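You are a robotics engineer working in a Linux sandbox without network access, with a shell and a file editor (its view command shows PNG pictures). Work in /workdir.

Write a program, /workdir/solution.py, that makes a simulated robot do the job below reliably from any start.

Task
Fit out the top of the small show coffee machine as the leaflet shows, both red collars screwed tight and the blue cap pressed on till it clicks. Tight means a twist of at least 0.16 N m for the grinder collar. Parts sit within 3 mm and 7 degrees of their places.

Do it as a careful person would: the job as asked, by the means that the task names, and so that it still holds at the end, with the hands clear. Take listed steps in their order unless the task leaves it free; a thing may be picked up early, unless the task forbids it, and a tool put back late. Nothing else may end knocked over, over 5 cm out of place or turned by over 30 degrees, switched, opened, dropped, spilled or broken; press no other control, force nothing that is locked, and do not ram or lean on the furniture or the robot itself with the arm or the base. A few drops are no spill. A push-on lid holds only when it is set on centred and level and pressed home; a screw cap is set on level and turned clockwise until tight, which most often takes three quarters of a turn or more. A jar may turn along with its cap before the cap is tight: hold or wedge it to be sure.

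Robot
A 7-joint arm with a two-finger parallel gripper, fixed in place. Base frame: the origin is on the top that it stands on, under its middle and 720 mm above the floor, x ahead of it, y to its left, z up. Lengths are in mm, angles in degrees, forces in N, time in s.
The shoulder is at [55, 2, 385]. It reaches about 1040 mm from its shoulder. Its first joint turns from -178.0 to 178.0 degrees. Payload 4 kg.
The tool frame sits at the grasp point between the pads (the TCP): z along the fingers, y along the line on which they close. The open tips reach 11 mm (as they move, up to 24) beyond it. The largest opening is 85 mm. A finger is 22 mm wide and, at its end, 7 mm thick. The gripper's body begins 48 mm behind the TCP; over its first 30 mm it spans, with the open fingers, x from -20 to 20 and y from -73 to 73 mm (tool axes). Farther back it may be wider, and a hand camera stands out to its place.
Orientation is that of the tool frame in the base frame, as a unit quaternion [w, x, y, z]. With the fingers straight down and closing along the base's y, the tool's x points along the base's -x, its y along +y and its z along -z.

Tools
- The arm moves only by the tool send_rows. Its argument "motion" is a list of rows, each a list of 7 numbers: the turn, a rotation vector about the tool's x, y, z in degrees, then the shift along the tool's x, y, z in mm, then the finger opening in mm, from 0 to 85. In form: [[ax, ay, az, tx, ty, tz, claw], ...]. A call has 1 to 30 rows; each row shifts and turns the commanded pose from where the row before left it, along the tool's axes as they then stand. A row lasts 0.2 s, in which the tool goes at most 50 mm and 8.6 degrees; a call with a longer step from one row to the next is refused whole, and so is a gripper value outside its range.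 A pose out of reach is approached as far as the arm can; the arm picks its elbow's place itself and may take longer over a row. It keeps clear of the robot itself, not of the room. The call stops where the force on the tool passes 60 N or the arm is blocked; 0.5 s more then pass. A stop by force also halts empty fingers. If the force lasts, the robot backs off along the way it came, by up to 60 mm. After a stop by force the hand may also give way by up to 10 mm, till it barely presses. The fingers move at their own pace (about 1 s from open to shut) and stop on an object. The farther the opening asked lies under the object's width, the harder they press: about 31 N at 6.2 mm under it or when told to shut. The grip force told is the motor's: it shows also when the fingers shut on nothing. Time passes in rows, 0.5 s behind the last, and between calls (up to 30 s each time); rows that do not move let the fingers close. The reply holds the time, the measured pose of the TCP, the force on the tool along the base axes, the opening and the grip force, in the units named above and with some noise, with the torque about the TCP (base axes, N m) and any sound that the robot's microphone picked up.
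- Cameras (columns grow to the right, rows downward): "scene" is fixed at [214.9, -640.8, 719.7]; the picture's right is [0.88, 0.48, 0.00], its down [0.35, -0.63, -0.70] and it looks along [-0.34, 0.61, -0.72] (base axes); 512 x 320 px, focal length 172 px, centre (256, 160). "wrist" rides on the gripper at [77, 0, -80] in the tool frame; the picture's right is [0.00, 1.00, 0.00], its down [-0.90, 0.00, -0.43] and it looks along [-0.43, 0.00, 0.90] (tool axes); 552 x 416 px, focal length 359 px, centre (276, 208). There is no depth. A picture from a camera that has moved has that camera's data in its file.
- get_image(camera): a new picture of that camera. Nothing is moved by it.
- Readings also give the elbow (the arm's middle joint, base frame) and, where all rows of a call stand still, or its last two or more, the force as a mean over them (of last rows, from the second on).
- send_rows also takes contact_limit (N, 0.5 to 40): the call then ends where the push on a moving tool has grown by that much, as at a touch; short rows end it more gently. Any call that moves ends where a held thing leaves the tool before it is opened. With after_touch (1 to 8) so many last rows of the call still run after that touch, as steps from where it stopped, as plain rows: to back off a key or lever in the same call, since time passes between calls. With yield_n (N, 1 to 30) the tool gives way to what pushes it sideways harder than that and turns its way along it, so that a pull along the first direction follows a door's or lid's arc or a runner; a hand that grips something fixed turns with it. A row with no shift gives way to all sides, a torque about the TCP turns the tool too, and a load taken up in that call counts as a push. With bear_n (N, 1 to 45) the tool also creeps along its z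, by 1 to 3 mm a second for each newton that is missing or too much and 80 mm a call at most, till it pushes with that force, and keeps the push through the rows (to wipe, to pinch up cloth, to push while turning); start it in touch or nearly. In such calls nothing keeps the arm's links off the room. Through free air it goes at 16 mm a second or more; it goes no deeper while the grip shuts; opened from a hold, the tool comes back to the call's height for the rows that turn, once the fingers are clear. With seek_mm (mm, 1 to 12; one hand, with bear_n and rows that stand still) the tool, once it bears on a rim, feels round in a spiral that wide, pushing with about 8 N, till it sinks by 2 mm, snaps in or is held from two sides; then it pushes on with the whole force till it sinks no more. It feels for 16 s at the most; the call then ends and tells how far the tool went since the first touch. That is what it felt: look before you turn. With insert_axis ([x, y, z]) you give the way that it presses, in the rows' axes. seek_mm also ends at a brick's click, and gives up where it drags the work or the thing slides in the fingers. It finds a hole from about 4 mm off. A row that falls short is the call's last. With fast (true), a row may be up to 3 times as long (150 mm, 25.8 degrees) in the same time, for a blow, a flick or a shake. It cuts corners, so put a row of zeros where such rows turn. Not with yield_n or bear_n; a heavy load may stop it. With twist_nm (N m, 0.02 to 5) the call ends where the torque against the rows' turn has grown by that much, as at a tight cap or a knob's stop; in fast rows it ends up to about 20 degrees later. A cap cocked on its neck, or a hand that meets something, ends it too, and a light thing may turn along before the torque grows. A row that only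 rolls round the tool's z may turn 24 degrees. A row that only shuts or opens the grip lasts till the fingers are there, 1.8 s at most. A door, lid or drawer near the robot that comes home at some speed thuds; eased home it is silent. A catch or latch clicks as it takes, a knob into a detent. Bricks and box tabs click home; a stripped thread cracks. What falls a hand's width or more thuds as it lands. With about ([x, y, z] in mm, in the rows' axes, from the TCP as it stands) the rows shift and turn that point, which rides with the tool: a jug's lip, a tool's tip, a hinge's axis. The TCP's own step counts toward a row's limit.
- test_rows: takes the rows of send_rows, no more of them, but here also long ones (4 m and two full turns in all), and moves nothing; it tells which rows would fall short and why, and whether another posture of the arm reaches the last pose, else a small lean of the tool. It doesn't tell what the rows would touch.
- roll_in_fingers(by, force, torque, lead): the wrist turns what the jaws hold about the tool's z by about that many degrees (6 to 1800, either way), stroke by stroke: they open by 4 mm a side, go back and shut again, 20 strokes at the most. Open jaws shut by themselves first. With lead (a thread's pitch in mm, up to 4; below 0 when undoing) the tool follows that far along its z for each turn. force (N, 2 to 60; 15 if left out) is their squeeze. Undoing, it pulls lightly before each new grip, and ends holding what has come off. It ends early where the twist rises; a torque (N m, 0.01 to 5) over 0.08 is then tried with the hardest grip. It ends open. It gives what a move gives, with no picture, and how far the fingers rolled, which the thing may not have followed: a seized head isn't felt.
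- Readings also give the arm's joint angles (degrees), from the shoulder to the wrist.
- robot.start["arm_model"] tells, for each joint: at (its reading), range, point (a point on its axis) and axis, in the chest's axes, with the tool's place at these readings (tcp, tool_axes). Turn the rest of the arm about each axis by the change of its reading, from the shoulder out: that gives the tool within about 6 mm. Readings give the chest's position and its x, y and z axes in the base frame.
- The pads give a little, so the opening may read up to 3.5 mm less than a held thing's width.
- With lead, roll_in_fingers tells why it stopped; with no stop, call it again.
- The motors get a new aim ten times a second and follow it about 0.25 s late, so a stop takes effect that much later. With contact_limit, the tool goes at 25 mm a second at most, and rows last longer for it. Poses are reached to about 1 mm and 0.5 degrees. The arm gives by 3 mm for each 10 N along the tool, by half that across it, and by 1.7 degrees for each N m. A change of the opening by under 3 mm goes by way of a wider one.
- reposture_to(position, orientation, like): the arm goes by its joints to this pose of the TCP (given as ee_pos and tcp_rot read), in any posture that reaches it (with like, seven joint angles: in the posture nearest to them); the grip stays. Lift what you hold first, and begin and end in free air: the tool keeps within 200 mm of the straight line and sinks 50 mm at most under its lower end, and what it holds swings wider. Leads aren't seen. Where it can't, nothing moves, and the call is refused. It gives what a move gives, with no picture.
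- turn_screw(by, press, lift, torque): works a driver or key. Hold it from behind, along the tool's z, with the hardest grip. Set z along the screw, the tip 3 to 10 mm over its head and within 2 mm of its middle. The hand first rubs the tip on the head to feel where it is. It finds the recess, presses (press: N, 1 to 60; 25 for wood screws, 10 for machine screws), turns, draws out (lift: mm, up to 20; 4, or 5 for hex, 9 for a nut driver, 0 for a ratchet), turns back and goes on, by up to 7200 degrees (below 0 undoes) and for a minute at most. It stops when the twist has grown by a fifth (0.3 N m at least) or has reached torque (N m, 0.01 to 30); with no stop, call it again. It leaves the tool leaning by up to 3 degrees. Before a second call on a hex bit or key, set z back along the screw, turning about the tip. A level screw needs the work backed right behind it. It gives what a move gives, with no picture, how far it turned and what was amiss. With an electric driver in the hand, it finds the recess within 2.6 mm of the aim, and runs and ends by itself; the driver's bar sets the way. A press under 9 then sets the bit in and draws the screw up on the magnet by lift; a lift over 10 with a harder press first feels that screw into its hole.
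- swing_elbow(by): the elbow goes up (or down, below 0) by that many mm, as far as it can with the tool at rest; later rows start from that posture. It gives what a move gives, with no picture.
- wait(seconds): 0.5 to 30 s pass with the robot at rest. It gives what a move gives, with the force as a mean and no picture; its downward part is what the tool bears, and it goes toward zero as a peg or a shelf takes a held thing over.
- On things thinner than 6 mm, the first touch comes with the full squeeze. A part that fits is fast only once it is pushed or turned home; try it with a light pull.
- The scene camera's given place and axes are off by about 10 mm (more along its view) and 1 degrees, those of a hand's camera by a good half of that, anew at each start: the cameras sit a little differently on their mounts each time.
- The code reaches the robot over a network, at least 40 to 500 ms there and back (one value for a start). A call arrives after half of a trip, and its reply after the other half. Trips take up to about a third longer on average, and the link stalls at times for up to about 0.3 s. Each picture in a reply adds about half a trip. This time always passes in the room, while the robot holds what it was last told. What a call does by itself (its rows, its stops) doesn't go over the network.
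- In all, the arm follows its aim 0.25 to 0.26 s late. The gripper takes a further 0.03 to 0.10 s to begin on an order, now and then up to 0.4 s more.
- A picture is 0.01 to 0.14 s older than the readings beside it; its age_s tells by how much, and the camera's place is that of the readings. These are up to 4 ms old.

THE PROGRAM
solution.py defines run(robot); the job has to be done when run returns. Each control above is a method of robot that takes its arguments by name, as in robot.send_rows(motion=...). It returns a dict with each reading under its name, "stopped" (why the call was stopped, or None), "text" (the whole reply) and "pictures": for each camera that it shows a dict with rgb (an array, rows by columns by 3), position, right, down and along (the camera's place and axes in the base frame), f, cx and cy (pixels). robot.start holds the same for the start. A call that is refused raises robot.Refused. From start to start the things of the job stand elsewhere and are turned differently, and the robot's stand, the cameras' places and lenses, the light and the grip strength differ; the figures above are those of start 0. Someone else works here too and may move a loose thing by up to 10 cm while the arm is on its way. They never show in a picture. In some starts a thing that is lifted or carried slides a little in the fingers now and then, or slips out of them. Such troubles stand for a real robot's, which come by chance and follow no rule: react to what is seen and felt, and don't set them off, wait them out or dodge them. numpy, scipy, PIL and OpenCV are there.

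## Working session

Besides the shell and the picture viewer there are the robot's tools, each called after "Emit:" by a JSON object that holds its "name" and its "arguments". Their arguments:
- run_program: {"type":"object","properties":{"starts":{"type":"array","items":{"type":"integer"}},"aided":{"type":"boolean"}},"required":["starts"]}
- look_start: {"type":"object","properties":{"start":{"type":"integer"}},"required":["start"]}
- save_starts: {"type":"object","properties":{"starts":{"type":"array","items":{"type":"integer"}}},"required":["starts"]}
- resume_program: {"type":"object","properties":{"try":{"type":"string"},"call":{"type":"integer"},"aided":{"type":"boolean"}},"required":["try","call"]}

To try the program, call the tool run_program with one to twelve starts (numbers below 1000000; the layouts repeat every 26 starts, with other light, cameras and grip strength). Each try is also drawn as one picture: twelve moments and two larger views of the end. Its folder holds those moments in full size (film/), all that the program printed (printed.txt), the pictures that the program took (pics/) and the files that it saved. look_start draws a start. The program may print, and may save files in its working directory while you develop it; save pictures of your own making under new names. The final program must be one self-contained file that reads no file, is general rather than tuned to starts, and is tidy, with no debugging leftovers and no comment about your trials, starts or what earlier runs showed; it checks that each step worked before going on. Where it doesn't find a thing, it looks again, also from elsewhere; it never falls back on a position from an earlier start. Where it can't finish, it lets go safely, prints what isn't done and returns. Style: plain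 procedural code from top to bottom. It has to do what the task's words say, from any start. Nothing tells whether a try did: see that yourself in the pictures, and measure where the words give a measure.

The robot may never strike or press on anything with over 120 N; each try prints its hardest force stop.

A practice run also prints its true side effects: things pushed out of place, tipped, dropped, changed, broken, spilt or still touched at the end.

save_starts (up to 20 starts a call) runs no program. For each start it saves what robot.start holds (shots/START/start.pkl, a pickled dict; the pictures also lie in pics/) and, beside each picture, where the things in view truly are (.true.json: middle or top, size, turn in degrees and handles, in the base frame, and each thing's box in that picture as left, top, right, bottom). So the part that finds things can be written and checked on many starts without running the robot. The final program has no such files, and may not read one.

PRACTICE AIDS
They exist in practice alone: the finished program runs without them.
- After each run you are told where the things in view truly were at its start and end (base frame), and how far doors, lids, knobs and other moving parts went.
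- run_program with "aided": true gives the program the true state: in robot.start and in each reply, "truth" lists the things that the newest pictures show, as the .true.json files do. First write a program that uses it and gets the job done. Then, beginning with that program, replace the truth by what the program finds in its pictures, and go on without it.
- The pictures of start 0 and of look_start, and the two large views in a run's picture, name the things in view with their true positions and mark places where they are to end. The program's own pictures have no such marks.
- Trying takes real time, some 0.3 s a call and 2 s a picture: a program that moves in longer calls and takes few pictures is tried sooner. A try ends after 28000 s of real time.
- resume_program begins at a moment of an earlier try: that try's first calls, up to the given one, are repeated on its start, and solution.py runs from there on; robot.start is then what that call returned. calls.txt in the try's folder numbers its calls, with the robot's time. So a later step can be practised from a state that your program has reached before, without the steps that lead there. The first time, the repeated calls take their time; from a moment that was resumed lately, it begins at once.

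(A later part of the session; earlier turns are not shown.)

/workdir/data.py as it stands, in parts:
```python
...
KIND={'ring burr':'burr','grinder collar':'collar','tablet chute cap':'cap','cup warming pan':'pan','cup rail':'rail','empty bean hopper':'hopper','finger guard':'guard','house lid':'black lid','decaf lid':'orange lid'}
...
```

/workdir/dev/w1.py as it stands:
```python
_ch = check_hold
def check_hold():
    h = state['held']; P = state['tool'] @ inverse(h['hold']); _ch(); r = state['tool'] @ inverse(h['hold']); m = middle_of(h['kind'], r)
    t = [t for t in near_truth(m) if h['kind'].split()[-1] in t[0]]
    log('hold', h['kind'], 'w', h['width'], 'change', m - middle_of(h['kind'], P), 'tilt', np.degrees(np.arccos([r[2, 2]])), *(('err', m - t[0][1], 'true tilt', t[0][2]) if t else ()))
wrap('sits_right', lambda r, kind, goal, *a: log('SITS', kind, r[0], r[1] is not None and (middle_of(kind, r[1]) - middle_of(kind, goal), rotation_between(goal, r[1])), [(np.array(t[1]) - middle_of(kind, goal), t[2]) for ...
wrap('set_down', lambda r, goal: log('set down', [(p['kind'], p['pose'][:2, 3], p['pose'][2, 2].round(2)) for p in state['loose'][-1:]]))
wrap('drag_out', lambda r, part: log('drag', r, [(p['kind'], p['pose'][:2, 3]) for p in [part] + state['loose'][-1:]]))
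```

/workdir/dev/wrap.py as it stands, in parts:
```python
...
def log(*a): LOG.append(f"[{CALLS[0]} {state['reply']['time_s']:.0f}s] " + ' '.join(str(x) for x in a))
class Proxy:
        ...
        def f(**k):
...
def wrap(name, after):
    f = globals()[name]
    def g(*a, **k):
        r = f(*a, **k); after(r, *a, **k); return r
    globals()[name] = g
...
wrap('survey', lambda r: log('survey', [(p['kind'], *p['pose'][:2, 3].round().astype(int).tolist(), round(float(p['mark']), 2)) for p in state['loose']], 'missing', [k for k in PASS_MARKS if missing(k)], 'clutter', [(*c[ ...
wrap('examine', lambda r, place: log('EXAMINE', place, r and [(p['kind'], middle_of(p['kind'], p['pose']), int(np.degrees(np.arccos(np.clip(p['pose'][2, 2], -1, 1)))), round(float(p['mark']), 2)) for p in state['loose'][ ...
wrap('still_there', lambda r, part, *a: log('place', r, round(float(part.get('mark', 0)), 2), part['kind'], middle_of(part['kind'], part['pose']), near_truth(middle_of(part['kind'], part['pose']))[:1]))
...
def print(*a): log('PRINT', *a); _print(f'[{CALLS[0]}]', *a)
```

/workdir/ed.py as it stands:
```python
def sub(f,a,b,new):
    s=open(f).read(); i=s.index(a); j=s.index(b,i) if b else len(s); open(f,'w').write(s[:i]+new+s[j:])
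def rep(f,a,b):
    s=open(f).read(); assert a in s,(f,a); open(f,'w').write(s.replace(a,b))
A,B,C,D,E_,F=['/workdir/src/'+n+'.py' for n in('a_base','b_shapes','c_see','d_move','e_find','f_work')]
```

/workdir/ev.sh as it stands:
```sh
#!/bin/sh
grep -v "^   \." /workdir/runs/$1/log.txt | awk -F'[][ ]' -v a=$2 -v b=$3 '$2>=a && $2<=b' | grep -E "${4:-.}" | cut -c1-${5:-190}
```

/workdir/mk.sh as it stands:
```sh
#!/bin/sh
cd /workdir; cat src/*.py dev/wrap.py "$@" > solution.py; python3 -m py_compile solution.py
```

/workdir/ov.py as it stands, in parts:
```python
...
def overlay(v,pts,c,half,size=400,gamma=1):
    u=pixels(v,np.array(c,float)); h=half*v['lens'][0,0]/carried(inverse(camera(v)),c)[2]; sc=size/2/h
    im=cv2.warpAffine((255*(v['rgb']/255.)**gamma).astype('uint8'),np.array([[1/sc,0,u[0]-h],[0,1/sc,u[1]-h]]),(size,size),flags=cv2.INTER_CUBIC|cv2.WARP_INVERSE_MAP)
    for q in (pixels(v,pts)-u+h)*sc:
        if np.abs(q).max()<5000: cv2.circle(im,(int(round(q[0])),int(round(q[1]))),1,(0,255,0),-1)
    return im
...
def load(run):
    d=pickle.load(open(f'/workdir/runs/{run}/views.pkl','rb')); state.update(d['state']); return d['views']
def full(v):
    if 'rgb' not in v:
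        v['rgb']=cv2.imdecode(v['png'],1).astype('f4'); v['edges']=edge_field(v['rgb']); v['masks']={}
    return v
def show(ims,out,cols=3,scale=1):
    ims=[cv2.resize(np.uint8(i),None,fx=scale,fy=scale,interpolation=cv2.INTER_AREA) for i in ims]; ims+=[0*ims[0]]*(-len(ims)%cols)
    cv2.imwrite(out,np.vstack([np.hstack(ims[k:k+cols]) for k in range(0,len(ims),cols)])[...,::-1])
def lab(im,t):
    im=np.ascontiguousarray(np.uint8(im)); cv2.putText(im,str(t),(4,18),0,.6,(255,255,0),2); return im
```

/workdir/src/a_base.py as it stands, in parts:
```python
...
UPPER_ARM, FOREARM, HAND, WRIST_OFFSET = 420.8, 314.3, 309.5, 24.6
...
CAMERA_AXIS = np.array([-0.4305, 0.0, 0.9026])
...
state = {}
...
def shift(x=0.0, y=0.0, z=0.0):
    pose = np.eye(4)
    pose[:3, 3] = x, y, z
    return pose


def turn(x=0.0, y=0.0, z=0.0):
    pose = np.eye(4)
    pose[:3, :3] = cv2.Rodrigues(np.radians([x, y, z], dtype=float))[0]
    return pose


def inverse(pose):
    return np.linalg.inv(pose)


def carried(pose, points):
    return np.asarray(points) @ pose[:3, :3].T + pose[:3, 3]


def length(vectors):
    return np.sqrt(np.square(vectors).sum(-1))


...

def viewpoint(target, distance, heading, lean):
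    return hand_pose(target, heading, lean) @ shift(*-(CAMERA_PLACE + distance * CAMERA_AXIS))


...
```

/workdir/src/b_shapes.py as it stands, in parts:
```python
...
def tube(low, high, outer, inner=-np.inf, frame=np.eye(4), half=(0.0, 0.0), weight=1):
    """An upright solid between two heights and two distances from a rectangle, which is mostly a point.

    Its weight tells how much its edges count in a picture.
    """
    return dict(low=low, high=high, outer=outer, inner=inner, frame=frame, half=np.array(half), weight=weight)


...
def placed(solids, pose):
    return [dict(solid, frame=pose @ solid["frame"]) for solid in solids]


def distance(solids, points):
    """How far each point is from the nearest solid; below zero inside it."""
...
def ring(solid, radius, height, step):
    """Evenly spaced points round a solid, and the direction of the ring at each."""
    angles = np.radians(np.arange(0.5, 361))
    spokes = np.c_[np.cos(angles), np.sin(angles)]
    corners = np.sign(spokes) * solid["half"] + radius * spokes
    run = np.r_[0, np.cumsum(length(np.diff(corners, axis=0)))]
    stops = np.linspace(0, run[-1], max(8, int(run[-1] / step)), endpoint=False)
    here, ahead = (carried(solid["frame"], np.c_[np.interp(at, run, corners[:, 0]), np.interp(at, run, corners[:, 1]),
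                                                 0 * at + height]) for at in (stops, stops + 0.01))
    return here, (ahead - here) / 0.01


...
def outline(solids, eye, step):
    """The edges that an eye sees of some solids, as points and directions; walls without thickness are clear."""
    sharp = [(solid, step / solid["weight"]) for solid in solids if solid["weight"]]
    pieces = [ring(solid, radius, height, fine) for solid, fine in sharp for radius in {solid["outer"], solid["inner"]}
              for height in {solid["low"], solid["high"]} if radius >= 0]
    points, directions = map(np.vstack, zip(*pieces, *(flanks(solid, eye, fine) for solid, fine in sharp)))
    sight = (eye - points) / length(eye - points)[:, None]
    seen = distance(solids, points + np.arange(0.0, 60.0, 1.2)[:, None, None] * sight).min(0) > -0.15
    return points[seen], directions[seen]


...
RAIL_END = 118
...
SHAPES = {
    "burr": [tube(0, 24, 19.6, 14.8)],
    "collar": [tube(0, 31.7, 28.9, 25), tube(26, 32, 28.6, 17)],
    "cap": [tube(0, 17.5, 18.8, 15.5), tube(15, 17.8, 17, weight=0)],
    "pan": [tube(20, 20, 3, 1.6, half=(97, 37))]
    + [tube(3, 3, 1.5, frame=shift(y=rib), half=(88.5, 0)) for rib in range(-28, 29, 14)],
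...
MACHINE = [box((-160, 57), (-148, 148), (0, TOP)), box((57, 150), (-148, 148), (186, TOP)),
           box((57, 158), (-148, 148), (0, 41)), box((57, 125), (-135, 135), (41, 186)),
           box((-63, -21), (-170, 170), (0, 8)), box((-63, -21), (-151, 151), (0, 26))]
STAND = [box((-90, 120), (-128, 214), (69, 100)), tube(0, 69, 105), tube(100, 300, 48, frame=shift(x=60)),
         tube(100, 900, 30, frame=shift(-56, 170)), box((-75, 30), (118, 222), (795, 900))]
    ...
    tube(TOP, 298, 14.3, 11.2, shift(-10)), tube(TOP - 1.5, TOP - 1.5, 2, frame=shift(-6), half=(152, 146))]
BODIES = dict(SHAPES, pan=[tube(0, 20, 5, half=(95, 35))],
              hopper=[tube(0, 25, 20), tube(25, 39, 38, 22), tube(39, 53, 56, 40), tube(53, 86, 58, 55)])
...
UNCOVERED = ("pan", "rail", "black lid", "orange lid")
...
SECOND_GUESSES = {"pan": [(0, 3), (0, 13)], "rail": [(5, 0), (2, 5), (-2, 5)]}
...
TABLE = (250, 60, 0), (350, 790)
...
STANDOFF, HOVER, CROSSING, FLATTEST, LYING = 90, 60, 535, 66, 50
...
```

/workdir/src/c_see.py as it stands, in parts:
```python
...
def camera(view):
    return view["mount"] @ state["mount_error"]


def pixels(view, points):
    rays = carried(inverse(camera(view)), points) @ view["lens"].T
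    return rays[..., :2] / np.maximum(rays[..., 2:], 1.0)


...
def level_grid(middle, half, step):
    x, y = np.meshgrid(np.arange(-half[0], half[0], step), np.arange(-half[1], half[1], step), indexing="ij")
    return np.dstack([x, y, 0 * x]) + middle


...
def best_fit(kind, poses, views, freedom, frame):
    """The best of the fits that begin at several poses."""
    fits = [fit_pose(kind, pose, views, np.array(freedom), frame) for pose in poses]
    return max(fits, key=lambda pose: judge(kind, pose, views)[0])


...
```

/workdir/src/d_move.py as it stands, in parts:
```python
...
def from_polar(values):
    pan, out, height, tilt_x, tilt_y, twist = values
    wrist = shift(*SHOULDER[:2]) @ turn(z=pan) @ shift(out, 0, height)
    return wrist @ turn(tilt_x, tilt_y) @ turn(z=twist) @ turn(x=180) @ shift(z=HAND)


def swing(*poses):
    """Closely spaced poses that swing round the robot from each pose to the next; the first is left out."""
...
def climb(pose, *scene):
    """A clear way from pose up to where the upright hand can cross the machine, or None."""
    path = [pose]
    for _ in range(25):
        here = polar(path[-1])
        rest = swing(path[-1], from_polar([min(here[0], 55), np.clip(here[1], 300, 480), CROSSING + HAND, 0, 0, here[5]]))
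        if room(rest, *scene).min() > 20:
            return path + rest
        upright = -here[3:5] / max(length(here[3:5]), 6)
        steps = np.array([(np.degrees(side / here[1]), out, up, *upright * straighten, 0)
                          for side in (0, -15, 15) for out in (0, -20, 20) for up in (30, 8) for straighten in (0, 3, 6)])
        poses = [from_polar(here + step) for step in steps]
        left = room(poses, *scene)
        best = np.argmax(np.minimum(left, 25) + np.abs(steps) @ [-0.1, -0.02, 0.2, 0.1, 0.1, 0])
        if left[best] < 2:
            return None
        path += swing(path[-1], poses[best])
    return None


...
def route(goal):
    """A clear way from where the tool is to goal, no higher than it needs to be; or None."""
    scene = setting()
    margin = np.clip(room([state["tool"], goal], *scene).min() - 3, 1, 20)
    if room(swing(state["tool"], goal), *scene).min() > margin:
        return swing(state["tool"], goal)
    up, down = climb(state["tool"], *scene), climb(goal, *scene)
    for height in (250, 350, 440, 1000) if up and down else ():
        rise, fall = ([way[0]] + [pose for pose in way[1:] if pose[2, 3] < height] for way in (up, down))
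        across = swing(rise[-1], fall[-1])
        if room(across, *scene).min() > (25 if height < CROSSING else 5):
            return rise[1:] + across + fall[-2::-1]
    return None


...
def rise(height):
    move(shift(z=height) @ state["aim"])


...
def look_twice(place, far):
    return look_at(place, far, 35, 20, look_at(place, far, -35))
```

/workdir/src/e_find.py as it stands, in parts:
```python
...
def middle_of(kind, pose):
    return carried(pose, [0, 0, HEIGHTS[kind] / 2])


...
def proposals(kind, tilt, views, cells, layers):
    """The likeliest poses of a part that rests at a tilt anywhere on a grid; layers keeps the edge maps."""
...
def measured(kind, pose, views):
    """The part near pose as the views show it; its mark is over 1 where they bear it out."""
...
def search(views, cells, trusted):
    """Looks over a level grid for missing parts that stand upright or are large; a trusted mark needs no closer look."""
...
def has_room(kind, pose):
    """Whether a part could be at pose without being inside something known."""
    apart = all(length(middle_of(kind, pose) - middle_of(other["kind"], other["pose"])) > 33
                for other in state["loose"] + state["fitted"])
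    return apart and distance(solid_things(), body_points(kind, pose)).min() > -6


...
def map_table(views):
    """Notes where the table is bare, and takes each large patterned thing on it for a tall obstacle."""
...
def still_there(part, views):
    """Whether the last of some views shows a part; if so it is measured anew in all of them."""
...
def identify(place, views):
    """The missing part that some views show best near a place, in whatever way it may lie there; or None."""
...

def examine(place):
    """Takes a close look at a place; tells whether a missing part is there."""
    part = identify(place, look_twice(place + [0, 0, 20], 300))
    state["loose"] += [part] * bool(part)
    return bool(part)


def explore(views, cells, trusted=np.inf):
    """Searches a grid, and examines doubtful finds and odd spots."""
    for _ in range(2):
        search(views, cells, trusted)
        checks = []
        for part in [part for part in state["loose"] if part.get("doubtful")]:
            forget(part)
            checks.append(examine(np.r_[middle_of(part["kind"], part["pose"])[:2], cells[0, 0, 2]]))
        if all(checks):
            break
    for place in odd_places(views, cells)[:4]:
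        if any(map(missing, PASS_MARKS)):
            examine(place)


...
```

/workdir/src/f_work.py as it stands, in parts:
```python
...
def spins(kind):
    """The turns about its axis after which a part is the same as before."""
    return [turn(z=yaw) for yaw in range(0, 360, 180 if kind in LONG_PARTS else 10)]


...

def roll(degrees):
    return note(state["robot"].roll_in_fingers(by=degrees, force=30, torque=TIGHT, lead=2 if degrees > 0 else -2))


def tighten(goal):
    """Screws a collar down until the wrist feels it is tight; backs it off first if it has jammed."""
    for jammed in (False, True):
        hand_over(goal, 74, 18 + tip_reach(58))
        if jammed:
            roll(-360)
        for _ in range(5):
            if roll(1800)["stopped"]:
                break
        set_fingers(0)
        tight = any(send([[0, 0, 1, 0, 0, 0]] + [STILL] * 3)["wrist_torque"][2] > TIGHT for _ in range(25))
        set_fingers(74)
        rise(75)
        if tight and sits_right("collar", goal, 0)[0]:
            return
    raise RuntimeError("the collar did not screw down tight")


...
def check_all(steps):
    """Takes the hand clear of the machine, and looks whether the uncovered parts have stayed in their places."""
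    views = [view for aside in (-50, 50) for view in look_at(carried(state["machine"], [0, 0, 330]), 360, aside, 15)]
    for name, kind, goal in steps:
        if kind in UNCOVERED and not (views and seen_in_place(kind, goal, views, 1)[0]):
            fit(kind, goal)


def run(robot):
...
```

View /workdir/pics/a.png

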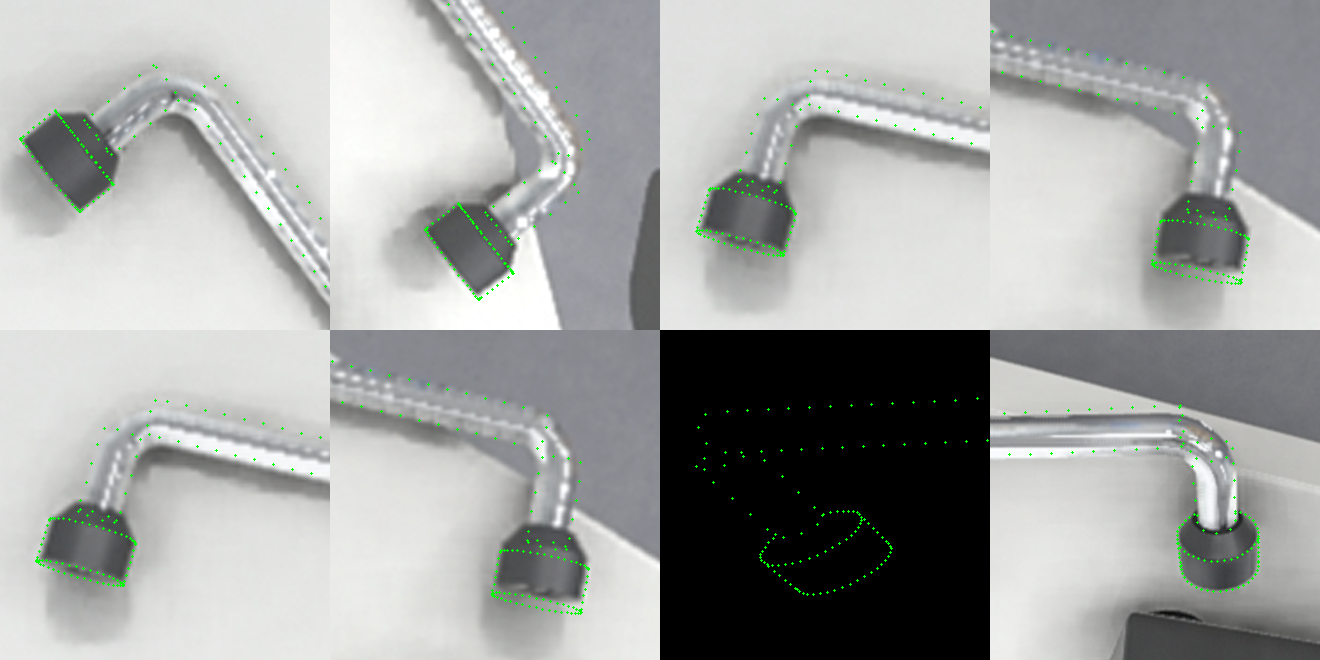

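```bash
cd /workdir && export OMP_NUM_THREADS=1 OPENBLAS_NUM_THREADS=1 && cat > t_x.py <<'E'
from ov import *
from multiprocessing import Pool
E=(-RAIL_END,RAIL_END); bar=SHAPES['rail'][:1]
def mk(lo,hi,cone,bz=52): return [tube(-110, 110, 5.65, frame=shift(z=bz) @ turn(y=90))]+[tube(lo,hi,13,frame=shift(x=e),weight=3) for e in E]+[tube(cone,cone,7.8,frame=shift(x=e),weight=3) for e in E if cone]+[tube(cone or 18,44,6,frame=shift(x=e)) for e in E]
VAR={'old':mk(0,13,0),'c21':mk(0,13,21.5),'c22':mk(0,14,22),'c22b':mk(0.5,15,22)}
def one(name):
    SHAPES['rail']=VAR[name]; out={}
    for r in ['032_start136','034_start136','035_start136']+[d[5:] for d in sorted(glob.glob('runs/031*'))]:
        n=0
        for v in load(r):
            t=[t for t in v['truth'] or [] if t['name']=='cup rail']
            if not t or v['held'] or v['call']>300 and r[:3]!='031' or not {'examine','sight','survey','sits_right'}&set(v['who']): continue
            t=t[0]; u=pixels(v,np.array(t['centre']))
            if not(100<u[0]<450 and 60<u[1]<300): continue
            full(v); z=290*(t['centre'][2]>200)
            ms=[measured('rail',shift(*t['centre'][:2],z+(29 if t['tilt']<5 else 9.7))@turn(z=t['yaw'])@turn(x=t['tilt']*s)@shift(z=-29),[v]) for s in ((1,-1) if t['tilt'] else (1,))]
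            m=max(ms,key=lambda m:m['mark'])
            if m['looks']>.5: out.setdefault((t['tilt']>50,z),[]).append((m['mark'],length((middle_of('rail',m['pose'])-t['centre'])[:2])))
    return name,{k:(len(x),np.percentile(x,[0,10,50,90],0).T.round(2).tolist()) for k,x in out.items()}
for o in Pool(2).map(one,VAR): print(o)
E
python3 t_x.py
```

```text
('old', {(True, 0): (98, [[0.87, 1.14, 1.26, 1.64], [0.14, 0.4, 0.95, 4.06]]), (False, 0): (53, [[1.61, 1.84, 2.06, 2.22], [0.25, 0.37, 0.94, 1.71]]), (False, 290): (23, [[1.48, 1.52, 1.72, 1.9], [0.07, 0.19, 0.43, 1.15]])})
('c21', {(True, 0): (98, [[0.76, 1.04, 1.3, 1.47], [0.07, 0.54, 0.98, 2.03]]), (False, 0): (53, [[1.45, 1.67, 1.92, 2.16], [0.21, 0.3, 0.89, 1.83]]), (False, 290): (23, [[1.49, 1.52, 1.65, 1.83], [0.13, 0.18, 0.56, 1.22]])})
('c22', {(True, 0): (98, [[0.75, 1.07, 1.29, 1.43], [0.21, 0.67, 1.19, 2.24]]), (False, 0): (53, [[1.39, 1.69, 1.93, 2.13], [0.09, 0.32, 0.91, 1.89]]), (False, 290): (23, [[1.47, 1.51, 1.64, 1.84], [0.12, 0.21, 0.61, 1.31]])})
('c22b', {(True, 0): (98, [[0.76, 1.07, 1.37, 1.51], [0.18, 0.6, 1.27, 2.07]]), (False, 0): (53, [[1.36, 1.69, 1.9, 2.13], [0.1, 0.29, 0.8, 1.55]]), (False, 290): (23, [[1.43, 1.5, 1.69, 1.84], [0.15, 0.22, 0.71, 1.32]])})
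```

```bash
cd /workdir && export OMP_NUM_THREADS=1 OPENBLAS_NUM_THREADS=1 && python3 mkres.py 031_start132 289 1 && ./mk.sh dev/w1.py dev/r.py
```

```text
(no output)
```

Emit:
{"name": "resume_program", "arguments": {"try": "031_start132", "call": 289, "aided": true}}

```text
start 132: the program ran to its end; ended at 1032 s after 150 calls; force stops 0; side effects: none; picture: runs/036_start132/film.png
truly, at the start (base frame, mm): cup warming pan middle [465.0, -253.0, 10.0], turned 88.0 degrees; cup rail middle [498.0, 382.0, 29.0], turned 92.0 degrees; ring burr middle [362.0, -156.0, 12.0], turned 153.0 degrees; empty bean hopper middle [246.0, -298.0, 43.0], turned 0.0 degrees; finger guard middle [275.0, -439.0, 28.0], turned 177.0 degrees; house lid middle [361.0, -550.0, 15.0], turned 13.0 degrees; ring burr middle [390.0, 406.0, 12.0], turned 4.0 degrees; empty bean hopper middle [193.0, 287.0, 43.0], turned -127.0 degrees; finger guard middle [392.0, 263.0, 28.0], turned 167.0 degrees; decaf lid middle [158.0, 582.0, 15.0], turned -115.0 degrees; tablet chute cap middle [473.0, -441.0, 10.0], turned 23.0 degrees; grinder collar middle [360.0, -304.0, 16.0], turned 86.0 degrees; grinder collar middle [324.0, 559.0, 16.0], turned 17.0 degrees
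truly, at the end (base frame, mm): cup warming pan middle [473.0, -254.0, 10.0], turned 86.0 degrees; ring burr middle [236.0, -22.0, 302.0], turned 180.0 degrees; empty bean hopper middle [246.0, -298.0, 43.0], turned 0.0 degrees; finger guard middle [275.0, -439.0, 28.0], turned 177.0 degrees; house lid middle [361.0, -550.0, 15.0], turned 13.0 degrees; ring burr middle [237.0, 123.0, 302.0], turned -6.0 degrees; empty bean hopper middle [193.0, 287.0, 43.0], turned -127.0 degrees; decaf lid middle [158.0, 582.0, 15.0], turned -115.0 degrees; tablet chute cap middle [317.0, 50.0, 300.0], turned 158.0 degrees; grinder collar middle [237.0, -22.0, 312.0], turned 104.0 degrees; grinder collar middle [237.0, 122.0, 312.0], turned -13.0 degrees
[150] blue cap True
```

```bash
cd /workdir && ./ev.sh 036_start132 0 260 "EXAM|plan|hold|PRINT|SITS|survey" 220 | head -30
```

```text
[31 806s] EXAMINE [420.2  95.8 290. ] [('cap', array([420.4,  95.9, 299.5]), 180, 1.73)] [('tablet chute cap', [420.0, 96.0, 300.0], 180, -169.0)]
[33 809s] plan cap None
[35 812s] plan cap ([-0.47, -0.17, -0.87], 'lean', 150, 57.8, array([ 8., 35.]))
[52 844s] hold cap w 37.3 change [-0.3 -0.1 -2.9] tilt [102.3] err [ 0.1 -0.5 -3. ] true tilt 102
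[66 871s] EXAMINE [215.5 418.2   0. ] [('cap', array([217.3, 413.1,  18.7]), 89, 1.44)] [('tablet chute cap', [217.0, 413.0, 19.0], 90, 28.0)]
[71 885s] plan cap None
[73 888s] plan cap ([-0.34, -0.08, -0.94], 'lean', 86, 57.8, array([39.9, 20.6]))
[94 932s] hold cap w 37.6 change [-0.8  0.2 -1.6] tilt [20.] err [-0.5  0.3 -0.9] true tilt 21
[110 963s] EXAMINE [123.2 430.1   0. ] [('cap', array([125.7, 430.3,   9.5]), 0, 1.69)] [('tablet chute cap', [126.0, 430.0, 10.0], 0, -142.0)]
[112 965s] plan cap ([0.0, -0.0, -1.0], 'lean', 0, 57.8, array([40. , 29.9]))
[126 994s] hold cap w 37.4 change [-0.8 -0.  -0.1] tilt [0.6] err [-0.8 -0.2  0. ] true tilt 0
[131 1002s] hold cap w 37.4 change [ 0.2  0.1 -0.1] tilt [0.1] err [-0.6 -0.2  0. ] true tilt 1
[136 1008s] hold cap w 37.4 change [0.3 0.1 0.1] tilt [0.3] err [-0.2  0.3 -0.2] true tilt 1
[142 1018s] SITS cap True (array([0.8, 0.2, 1.3]), array([-0.4, -0.1, -0. ])) [(array([ 0.3, -0. ,  1. ]), 0)]
[150 1032s] SITS cap True (array([0.3, 0.2, 0.8]), array([-0.3, -0.1, -0. ])) [(array([ 0.3, -0. , -0. ]), 0)]
[150 1032s] PRINT blue cap True
```

```bash
cd /workdir && export OMP_NUM_THREADS=1 OPENBLAS_NUM_THREADS=1 && cat > t_drops.py <<'E'
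from ov import *
import re,os
for d in sorted(sum([glob.glob(f'runs/{a}*') for a in sys.argv[1:]],[])):
    if not os.path.exists(d+'/log.txt') or not os.path.exists(d+'/views.pkl'): continue
    L=open(d+'/log.txt').read(); S=re.findall(r'\[(\d+) \d+s\] PRINT .*: the (.*) slipped',L)
    if not S: continue
    V=load(d[5:])
    for c,k in S:
        c=int(c); m=re.search(rf'   \.{c} .*? p\[(.*?)\]',L); p=np.array(m.group(1).split(),float) if m else np.zeros(3)
        T={}
        for v in V:
            if c<v['call']<c+45 and not v.get('held'):
                for t in v.get('truth') or []:
                    if KIND.get(t['name'])==k: T.setdefault(tuple(np.int32(t['centre']).tolist()),t['tilt'])
        print(d[5:],c,k,p.astype(int),'->',sorted(T.items(),key=lambda e:length((e[0]-p)[:2]))[:1])
E
python3 t_drops.py 00 01 020 021 022 023 025 031
```

```text
016_start2 86 burr [390 408 123] -> [((390, 406, 12), 0)]
018_start5 87 burr [381 183 121] -> [((404, 174, 12), 0)]
018_start6 155 collar [296 233 364] -> [((326, 306, 16), 0)]
019_start5 339 guard [262 372  91] -> [((259, 371, 28), 0)]
020_start42 294 hopper [ 311 -213  162] -> [((282, -245, 39), 52)]
020_start42 415 hopper [ 208 -275  183] -> [((210, -270, 39), 52)]
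020_start42 496 guard [ 356 -256  132] -> [((449, -186, 18), 116)]
020_start45 273 rail [495 411 120] -> [((495, 410, 29), 0)]
020_start46 109 collar [ 468 -203  336] -> [((453, 372, 16), 0)]
020_start50 291 rail [461 406 128] -> [((460, 406, 29), 0)]
021_start13 75 burr [ 370 -198  288] -> [((377, -206, 12), 0)]
021_start13 155 collar [ 484 -512  118] -> [((503, -515, 16), 0)]
021_start3 80 hopper [ 209 -355  183] -> [((217, -347, 39), 52)]
021_start42 87 burr [318 288  97] -> [((320, 286, 12), 0)]
021_start50 260 burr [334 466  92] -> [((339, 462, 12), 0)]
021_start50 816 orange lid [178 525  89] -> [((177, 525, 15), 0)]
023_start13 510 guard [261 290  80] -> [((262, 292, 28), 0)]
023_start13 1045 guard [261 289 131] -> [((261, 290, 28), 0)]
023_start13 1232 guard [257 287  80] -> [((260, 290, 28), 0)]
023_start3 277 hopper [ 300 -293  182] -> [((268, -324, 39), 52)]
023_start3 470 burr [ 153 -262  286] -> [((116, -319, 12), 0)]
023_start39 389 rail [450 338 401] -> [((429, 344, 10), 101)]
023_start39 1280 guard [279 312 124] -> [((280, 311, 28), 0)]
025_start108 108 collar [ 385 -226  337] -> [((380, -321, 16), 0)]
025_start129 288 hopper [ 275 -215  440] -> [((121, -209, 43), 180)]
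031_start117 101 burr [ 370 -195  399] -> [((371, -194, 12), 0)]
031_start117 617 black lid [ 260 -447  127] -> [((260, -449, 15), 0)]
031_start131 61 burr [ 383 -288  427] -> [((384, -291, 12), 0)]
031_start131 113 burr [338 161 348] -> [((355, 199, 12), 0)]
031_start132 70 burr [ 396 -211  297] -> [((394, -230, 12), 0)]
031_start132 289 cap [318  50 373] -> [((420, 96, 300), 180)]
031_start136 208 cap [405 -85 362] -> [((331, -159, 10), 0)]
031_start136 356 rail [479 281 147] -> [((519, 294, 10), 101)]
031_start137 76 burr [237 -23 380] -> [((237, -21, 302), 0)]
031_start137 167 collar [336 300 343] -> [((324, 311, 16), 180)]
031_start144 455 orange lid [306 289 451] -> [((347, 332, 15), 0)]
031_start145 455 orange lid [305 379 438] -> [((284, 437, 15), 0)]
```

```bash
cd /workdir && export OMP_NUM_THREADS=1 OPENBLAS_NUM_THREADS=1 && cat > t_x.py <<'E'
from ov import *
import os
ims=[]
for d in sorted(glob.glob('runs/02[1-9]*')+glob.glob('runs/030*')):
    if not os.path.exists(d+'/views.pkl'): continue
    V=load(d[5:]); seen={}
    for v in V:
        for t in v.get('truth') or []:
            if t['name']=='ring burr' and t['tilt']>60 and not v.get('held') and 'png' in v:
                u=pixels(v,np.array(t['centre'])); far=length(camera(v)[:3,3]-t['centre'])
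                if 40<u[0]<510 and 40<u[1]<330 and far<330: seen.setdefault((t['tilt'],t['centre'][2]),[]).append((far,v,t))
    for k,x in seen.items():
        print(d,k,len(x)); x.sort(key=lambda e:e[0])
        for far,v,t in (x[0],x[-1]): ims.append(lab(overlay(full(v),np.zeros((0,3)),t['centre'],32,220,.8),k[0]))
for r in('031_start131','031_start137','031_start145'):
    n=0
    for v in load(r):
        if 'pick' in v['who'] and v['call']<70 and n<3:
            t=min([t for t in v['truth'] if t['name']=='ring burr'],key=lambda t:length(pixels(v,np.array(t['centre']))-[276,208])); n+=1
            if n>1: ims.append(lab(overlay(full(v),np.zeros((0,3)),t['centre'],32,220,.8),t['tilt']))
show(ims,'pics/a.png',6)
E
python3 t_x.py
```

```text
(no output)
```

View /workdir/pics/a.png

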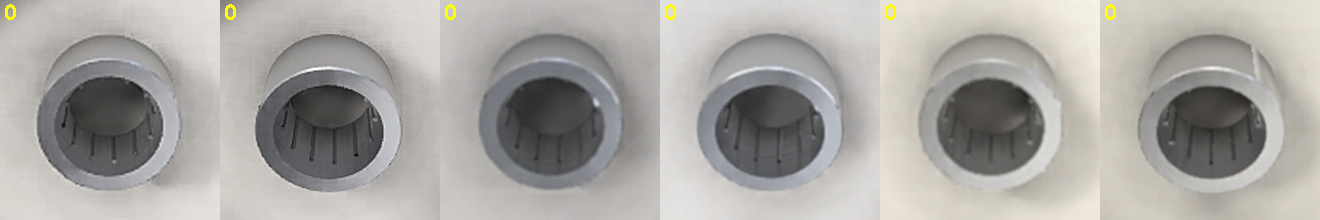

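```bash
cd /workdir && cat src/*.py > /tmp/s.py && awk 'length>120{print FILENAME":"FNR": "length": "$0}' src/*.py; python3 - <<'E'
import ast,re,collections
s=open('/tmp/s.py').read(); t=ast.parse(s)
c=collections.Counter(n.id for n in ast.walk(t) if isinstance(n,ast.Name) and isinstance(n.ctx,ast.Load))
for n in t.body:
    if isinstance(n,ast.FunctionDef):
        if not c[n.name]: print('unused',n.name)
        st={m.id for m in ast.walk(n) if isinstance(m,ast.Name) and isinstance(m.ctx,ast.Store)}|{a.arg for a in n.args.args}
        ld={m.id for m in ast.walk(n) if isinstance(m,ast.Name) and isinstance(m.ctx,ast.Load)}
        if st-ld-{'_'}: print(n.name,'unused local',st-ld-{'_'})
        sh=st&{f.name for f in t.body if isinstance(f,ast.FunctionDef)}
        if sh: print(n.name,'shadows',sh)
    if isinstance(n,ast.Assign):
        for m in ast.walk(n.targets[0]):
            if isinstance(m,ast.Name) and not c[m.id]: print('unused',m.id)
E
```

```text
src/d_move.py:101: 122:         rest = swing(path[-1], from_polar([min(here[0], 55), np.clip(here[1], 300, 480), CROSSING + HAND, 0, 0, here[5]]))
src/d_move.py:106: 122:                           for side in (0, -15, 15) for out in (0, -20, 20) for up in (30, 8) for straighten in (0, 3, 6)])
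src/d_move.py:214: 123:         astray = length(elbow - state["reply"]["elbow"]) > 40 or np.abs(joints - state["reply"]["joint angles"]).max() > 30
src/d_move.py:239: 121:     free = distance(placed(MACHINE, state["machine"]) + STAND, place + share[..., None] * (eyes - place)) / (0.3 + share)
src/e_find.py:185: 121:     starts = [pose] + [shift(*side * level @ guess) @ pose for guess in SECOND_GUESSES.get(kind, []) for side in (-1, 1)]
src/e_find.py:208: 121:     """Looks over a level grid for missing parts that stand upright or are large; a trusted mark needs no closer look."""
src/f_work.py:89: 121:     ways = [(hold, width, part["pose"] @ spin @ hold, cost) for hold, width, cost in holds(kind) for spin in spins(kind)]
viewpoint shadows {'distance'}
ring shadows {'run'}
outline shadows {'sight'}
postures shadows {'roll'}
route shadows {'rise'}
holds shadows {'roll'}
check_all unused local {'name'}
```

```bash
cd /workdir && export OMP_NUM_THREADS=1 OPENBLAS_NUM_THREADS=1 && cat > e1.py <<'E'
from ed import *
rep(B,'pan=[tube(0, 20, 5, half=(95, 35))]','pan=[tube(0, 2, 5, half=(95, 35)), tube(0, 20, 5, 2, half=(95, 35))]')
rep(D,'''        rest = swing(path[-1], from_polar([min(here[0], 55), np.clip(here[1], 300, 480), CROSSING + HAND, 0, 0, here[5]]))
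''','''        summit = from_polar([min(here[0], 55), np.clip(here[1], 300, 480), CROSSING + HAND, 0, 0, here[5]])
        rest = swing(path[-1], summit)
''')
rep(D,'''        steps = np.array([(np.degrees(side / here[1]), out, up, *upright * straighten, 0)
                          for side in (0, -15, 15) for out in (0, -20, 20) for up in (30, 8) for straighten in (0, 3, 6)])''',
'''        steps = np.array([(np.degrees(side / here[1]), out, up, *upright * straighten, 0) for side in (0, -15, 15)
                          for out in (0, -20, 20) for up in (30, 8) for straighten in (0, 3, 6)])''')
rep(D,'''        astray = length(elbow - state["reply"]["elbow"]) > 40 or np.abs(joints - state["reply"]["joint angles"]).max() > 30
''','''        reply = state["reply"]
        astray = length(elbow - reply["elbow"]) > 40 or np.abs(joints - reply["joint angles"]).max() > 30
''')
rep(D,'''    free = distance(placed(MACHINE, state["machine"]) + STAND, place + share[..., None] * (eyes - place)) / (0.3 + share)
''','''    rays = place + share[..., None] * (eyes - place)
    free = distance(placed(MACHINE, state["machine"]) + STAND, rays) / (0.3 + share)
''')
rep(E_,'''    starts = [pose] + [shift(*side * level @ guess) @ pose for guess in SECOND_GUESSES.get(kind, []) for side in (-1, 1)]
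    pose = best_fit(kind, starts, views''','''    others = [shift(*side * level @ guess) @ pose for guess in SECOND_GUESSES.get(kind, []) for side in (-1, 1)]
    pose = best_fit(kind, [pose] + others, views''')
rep(E_,'''"""Looks over a level grid for missing parts that stand upright or are large; a trusted mark needs no closer look."""''','''"""Looks over a grid for missing parts that stand upright or are large; a trusted mark needs no closer look."""''')
rep(F,'''    ways = [(hold, width, part["pose"] @ spin @ hold, cost) for hold, width, cost in holds(kind) for spin in spins(kind)]''',
'''    ways = [(hold, width, part["pose"] @ spin @ hold, cost)
            for hold, width, cost in holds(kind) for spin in spins(kind)]''')
rep(A,'def viewpoint(target, distance, heading','def viewpoint(target, far, heading'); rep(A,'+ distance * CAMERA_AXIS','+ far * CAMERA_AXIS')
rep(B,'''    run = np.r_[0, np.cumsum(length(np.diff(corners, axis=0)))]
    stops = np.linspace(0, run[-1], max(8, int(run[-1] / step)), endpoint=False)
    here, ahead = (carried(solid["frame"], np.c_[np.interp(at, run, corners[:, 0]), np.interp(at, run, corners[:, 1]),''',
'''    way = np.r_[0, np.cumsum(length(np.diff(corners, axis=0)))]
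    stops = np.linspace(0, way[-1], max(8, int(way[-1] / step)), endpoint=False)
    here, ahead = (carried(solid["frame"], np.c_[np.interp(at, way, corners[:, 0]), np.interp(at, way, corners[:, 1]),''')
rep(B,'    sight = (eye','    rays = (eye'); rep(B,'* sight).min(0)','* rays).min(0)')
rep(F,'def roll(degrees)','def screw(degrees)'); rep(F,'roll(-360)','screw(-360)'); rep(F,'roll(1800)','screw(1800)')
rep(D,'''        rise, fall = (''','''        ascent, descent = ('''); rep(D,'swing(rise[-1], fall[-1])','swing(ascent[-1], descent[-1])'); rep(D,'rise[1:] + across + fall[-2::-1]','ascent[1:] + across + descent[-2::-1]')
rep(F,'''    for name, kind, goal in steps:
        if kind in UNCOVERED''','''    for _, kind, goal in steps:
        if kind in UNCOVERED''')
E
python3 e1.py && awk 'length>120{print FILENAME":"FNR}' src/*.py; cat t_find.py | head -30; time python3 t_find.py 031 025 2>&1 | cut -c1-160
```

```text
from ov import *
import os
lay=pickle.load(open('layouts.pkl','rb'))
tilt=lambda P:int(np.degrees(np.arccos(np.clip(P[2,2],-1,1))))
def one(r):
    V=load(r); s=int(r.split('start')[1])%26; t0=time.time()
    views=[full(v) for v in V if 'survey' in v['who'] and 'examine' not in v['who']][:10]
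    L=[t for t in lay[s][1] if t['name'] in KIND]; state.update(loose=[],fitted=[],held=None)
    map_table(views); cells=level_grid(*TABLE,2.); layers={}; T={}; Fa={}; o=''
    if [c for c in state['clutter'] if c['frame'][0,3]>150]: o+=' CLUTTER'*0
    for kind in PASS_MARKS:
        got=[]
        for tl in [] if kind not in os.environ.get('K',kind) else AT_REST[kind] if RADII[kind]>50 else [0]:
            for p in proposals(kind,tl,views,cells,layers):
                m=measured(kind,p,views)
                if m['looks']>.15 and has_room(kind,m['pose']): got.append(m)
        for t in [t for t in L if KIND[t['name']]==kind]:
            ok=lambda m: length(middle_of(kind,m['pose'])-t['centre'])<7 and abs(tilt(m['pose'])-t['tilt'])<10
            b=max([m for m in got if ok(m)],key=lambda m:m['mark'],default=None); got=[m for m in got if not ok(m)]
            T.setdefault(kind,[]).append(b['mark'] if b else 0)
            if (not b or b['mark']<1.15) and kind in os.environ.get('K',kind): o+=f" LOW {kind} {b['mark'] if b else 0:.2f}"
            state['loose'].append(b or dict(kind=kind,pose=true_pose(t)))
        f=max([m for m in got if has_room(kind,m['pose'])],key=lambda m:m['mark'],default=None); Fa[kind]=f['mark'] if f else 0
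        if f and f['mark']>.9: o+=f" FALSE {kind} {tilt(f['pose'])} {f['mark']:.2f} {f['pose'][:2,3].astype(int)} l{f['looks']:.1f}"
    return r,T,Fa,o
if __name__=='__main__':
    from multiprocessing import Pool
    R=Pool(2).map(one,sorted(d.split('/')[-1] for a in sys.argv[1:] for d in glob.glob(f'runs/{a}*')),1)
    for r,T,Fa,o in R:
        if o: print(r,o)
025_start107  LOW burr 0.00
025_start108  LOW rail 0.00
025_start109  LOW guard 1.14
025_start112  LOW rail 0.00
025_start126  LOW rail 0.00
025_start128  LOW guard 0.00
025_start129  LOW rail 0.00
031_start117  LOW guard 1.08
031_start128  LOW guard 0.00
031_start129  LOW rail 0.00
031_start137  LOW guard 1.01
031_start139  LOW rail 0.00
031_start140  LOW rail 0.00
031_start144  LOW rail 0.00
orange lid true [1.15 1.5  1.5  1.51 1.51] false [0. 0. 0. 0.]
collar true [1.61 1.61 1.61 1.62 1.63] false [0. 0. 0. 0.]
cap true [1.31 1.57 1.64 1.68 1.7 ] false [0. 0. 0. 0.]
black lid true [1.36 1.36 1.37 1.37 1.39] false [0.56 0.51 0.46 0.46]
hopper true [1.41 1.43 1.44 1.44 1.45] false [0.85 0.83 0.79 0.66]
pan true [1.31 1.45 1.45 1.45 1.45] false [0.77 0.65 0.61 0.61]
rail true [0. 0. 0. 0. 0.] false [0.8  0.77 0.69 0.65]
burr true [0.   1.18 1.25 1.3  1.31] false [0.7  0.61 0.6  0.56]
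guard true [0.   0.   1.01 1.08 1.14] false [0.67 0.6  0.59 0.59]
real	5m32.903s
user	10m7.264s
sys	0m5.392s
```

```bash
cd /workdir && export OMP_NUM_THREADS=1 OPENBLAS_NUM_THREADS=1; for r in 031_start139 031_start140 031_start144 031_start129; do ./ev.sh $r 0 80 "EXAM|survey" 400 | grep -oE "EXAMINE.{0,110}|\('rail'[^)]*\)"; done; cat > t_x.py <<'E'
from ov import *
lay=pickle.load(open('layouts.pkl','rb'))
for r in('031_start139','031_start140','031_start144'):
    V=load(r); s=int(r.split('start')[1])%26
    views=[full(v) for v in V if 'survey' in v['who'] and 'examine' not in v['who']][:10]
    state.update(loose=[],fitted=[],held=None); map_table(views); cells=level_grid(*TABLE,2.)
    print([t['centre'] for t in lay[s][1] if t['name']=='cup rail'])
    for p in proposals('rail',0,views,cells,{}):
        m=measured('rail',p,views); print(middle_of('rail',m['pose']),m['mark'],m['looks'],has_room('rail',m['pose']))
E
python3 t_x.py
```

```text
('rail', 515, 157, 2.11)
EXAMINE [411.1 -74.9   0. ] [('collar', array([411.5, -74.3,  16. ]), 0, 1.46)] [('grinder collar', [412.0, -74.0, 16
EXAMINE [ 72.7 324.4   0. ] False [('empty bean hopper', [74.0, 324.0, 43.0], 0, -28.0)]
EXAMINE [ 72.7 324.4   0. ] [('hopper', array([ 72.8, 323.8,  43. ]), 0, 0.9)] [('empty bean hopper', [74.0, 324.0, 4
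('rail', 477, 521, 1.97)
EXAMINE [ 91.6 293.8   0. ] [('hopper', array([ 91. , 293.3,  43. ]), 0, 0.95)] [('empty bean hopper', [91.0, 293.0, 
('rail', 436, 462, 2.03)
('rail', 474, 401, 2.12)
[[514.0, 158.0, 29.0]]
[ 406.75 -105.62   29.  ] 0.7992106771647745 1.0657380129800473 True
[409.06 -84.39   9.69] 0.0 0.6405178305071788 False
[ 407.32 -130.07    9.69] 0.48252959021300884 1.6290595841505784 True
[[478.0, 522.0, 29.0]]
[[436.0, 462.0, 29.0]]
[201.55 317.44  29.  ] 0.735814865703717 2.1538527556918297 True
[194.06 335.92   9.69] 0.31138056173824413 2.337410637044667 True
[205.08 292.     9.69] 0.35637528367838905 2.016694940969726 True
```

```bash
cd /workdir && export OMP_NUM_THREADS=1 OPENBLAS_NUM_THREADS=1; cat runs/031*/log.txt runs/025*/log.txt | grep -E "\] place " | awk '{k=$6; if($4=="True"){n[k]++; v[k]=v[k]" "$5}} END{for(k in n) print k, v[k]}' | python3 -c "
import sys,numpy as np
for l in sys.stdin:
    k,*v=l.split(); print(k,len(v),np.sort(np.array(v,float))[:8])"
cat > t_x.py <<'E'
from ov import *
ims=[]
for r,xy in(('031_start140',(74,324)),('031_start144',(91,293))):
    V=load(r)
    sv=[full(v) for v in V if 'survey' in v['who'] and 'examine' not in v['who']][:10]
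    m=measured('hopper',shift(*xy),sv); print('survey',m['mark'],m['looks'])
    for v in V:
        if ('examine' in v['who'] or 'sight' in v['who']) and length(pixels(v,np.array([*xy,30]))-[276,208])<40:
            m=measured('hopper',shift(*xy),[full(v)]); print(v['call'],m['mark'],m['looks'],camera(v)[:3,3]-[*xy,0]); P=m['pose']
            ims.append(lab(overlay(v,carried(P,outline(SHAPES['hopper'],carried(inverse(P),camera(v)[:3,3]),8)[0]),middle_of('hopper',P),75,330,.9),f"{m['mark']:.2f}"))
show(ims[:8],'pics/a.png',4)
E
python3 t_x.py
```

```text
orange 80 [1.57 1.58 1.58 1.59 1.59 1.59 1.59 1.59]
pan 94 [1.16 1.21 1.22 1.23 1.23 1.26 1.26 1.26]
guard 152 [1.07 1.13 1.14 1.16 1.16 1.18 1.18 1.19]
cap 100 [1.39 1.54 1.54 1.57 1.67 1.73 1.74 1.75]
burr 212 [0.77 0.81 0.88 1.07 1.11 1.12 1.19 1.21]
hopper 223 [1.12 1.19 1.2  1.26 1.26 1.27 1.27 1.27]
rail 100 [1.   1.   1.04 1.07 1.08 1.08 1.08 1.09]
black 84 [1.19 1.21 1.26 1.43 1.43 1.44 1.44 1.44]
collar 228 [1.05 1.07 1.35 1.36 1.39 1.4  1.42 1.42]
survey 1.4662044696827299 1.3005508870817815
64 0.9398376255687427 1.0 [133.91 146.34 248.06]
67 0.8578685033373125 1.0 [  7.89 199.82 250.86]
69 0.9297470937116196 1.0 [133.7  147.4  249.91]
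71 0.8704872836097689 1.0 [  8.41 199.62 251.46]
335 1.566943622478343 1.0 [  1.19   4.9  448.05]
survey 1.599814404108317 1.1667351467361784
62 0.9760952603470521 0.9399764172335602 [139.62 137.58 245.78]
64 0.898461905397189 0.9174850633431687 [ 18.52 194.51 246.18]
334 1.6042777651398847 1.0 [ -2.14   4.79 441.13]
```

View /workdir/pics/a.png

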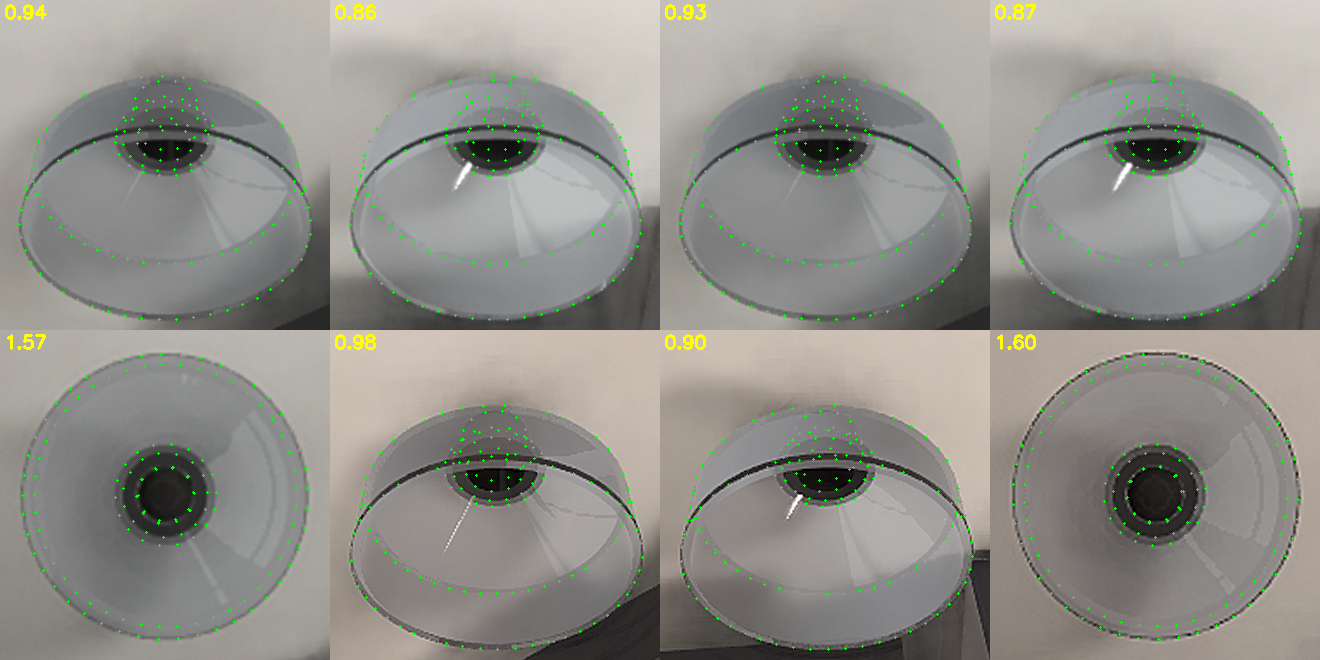

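```bash
cd /workdir && export OMP_NUM_THREADS=1 OPENBLAS_NUM_THREADS=1 && cat > e1.py <<'E'
from ed import *
rep(E_,'''def examine(place):
    """Takes a close look at a place; tells whether a missing part is there."""
    part = identify(place, look_twice(place + [0, 0, 20], 300))
''','''def examine(place, expected=None):
    """Takes a close look at a place; tells whether a missing part is there."""
    views = look_twice(place + [0, 0, 20], 300)
    part = identify(place, views)
    if expected and not part and still_there(expected, views):
        part = dict(expected, doubtful=False)
''')
rep(E_,'cells[0, 0, 2]]))\n        if all(checks)','cells[0, 0, 2]], part))\n        if all(checks)')
rep('dev/wrap.py',"wrap('examine', lambda r, place:","wrap('examine', lambda r, place, *a:")
E
python3 e1.py && ./mk.sh dev/w1.py
```

```text
(no output)
```

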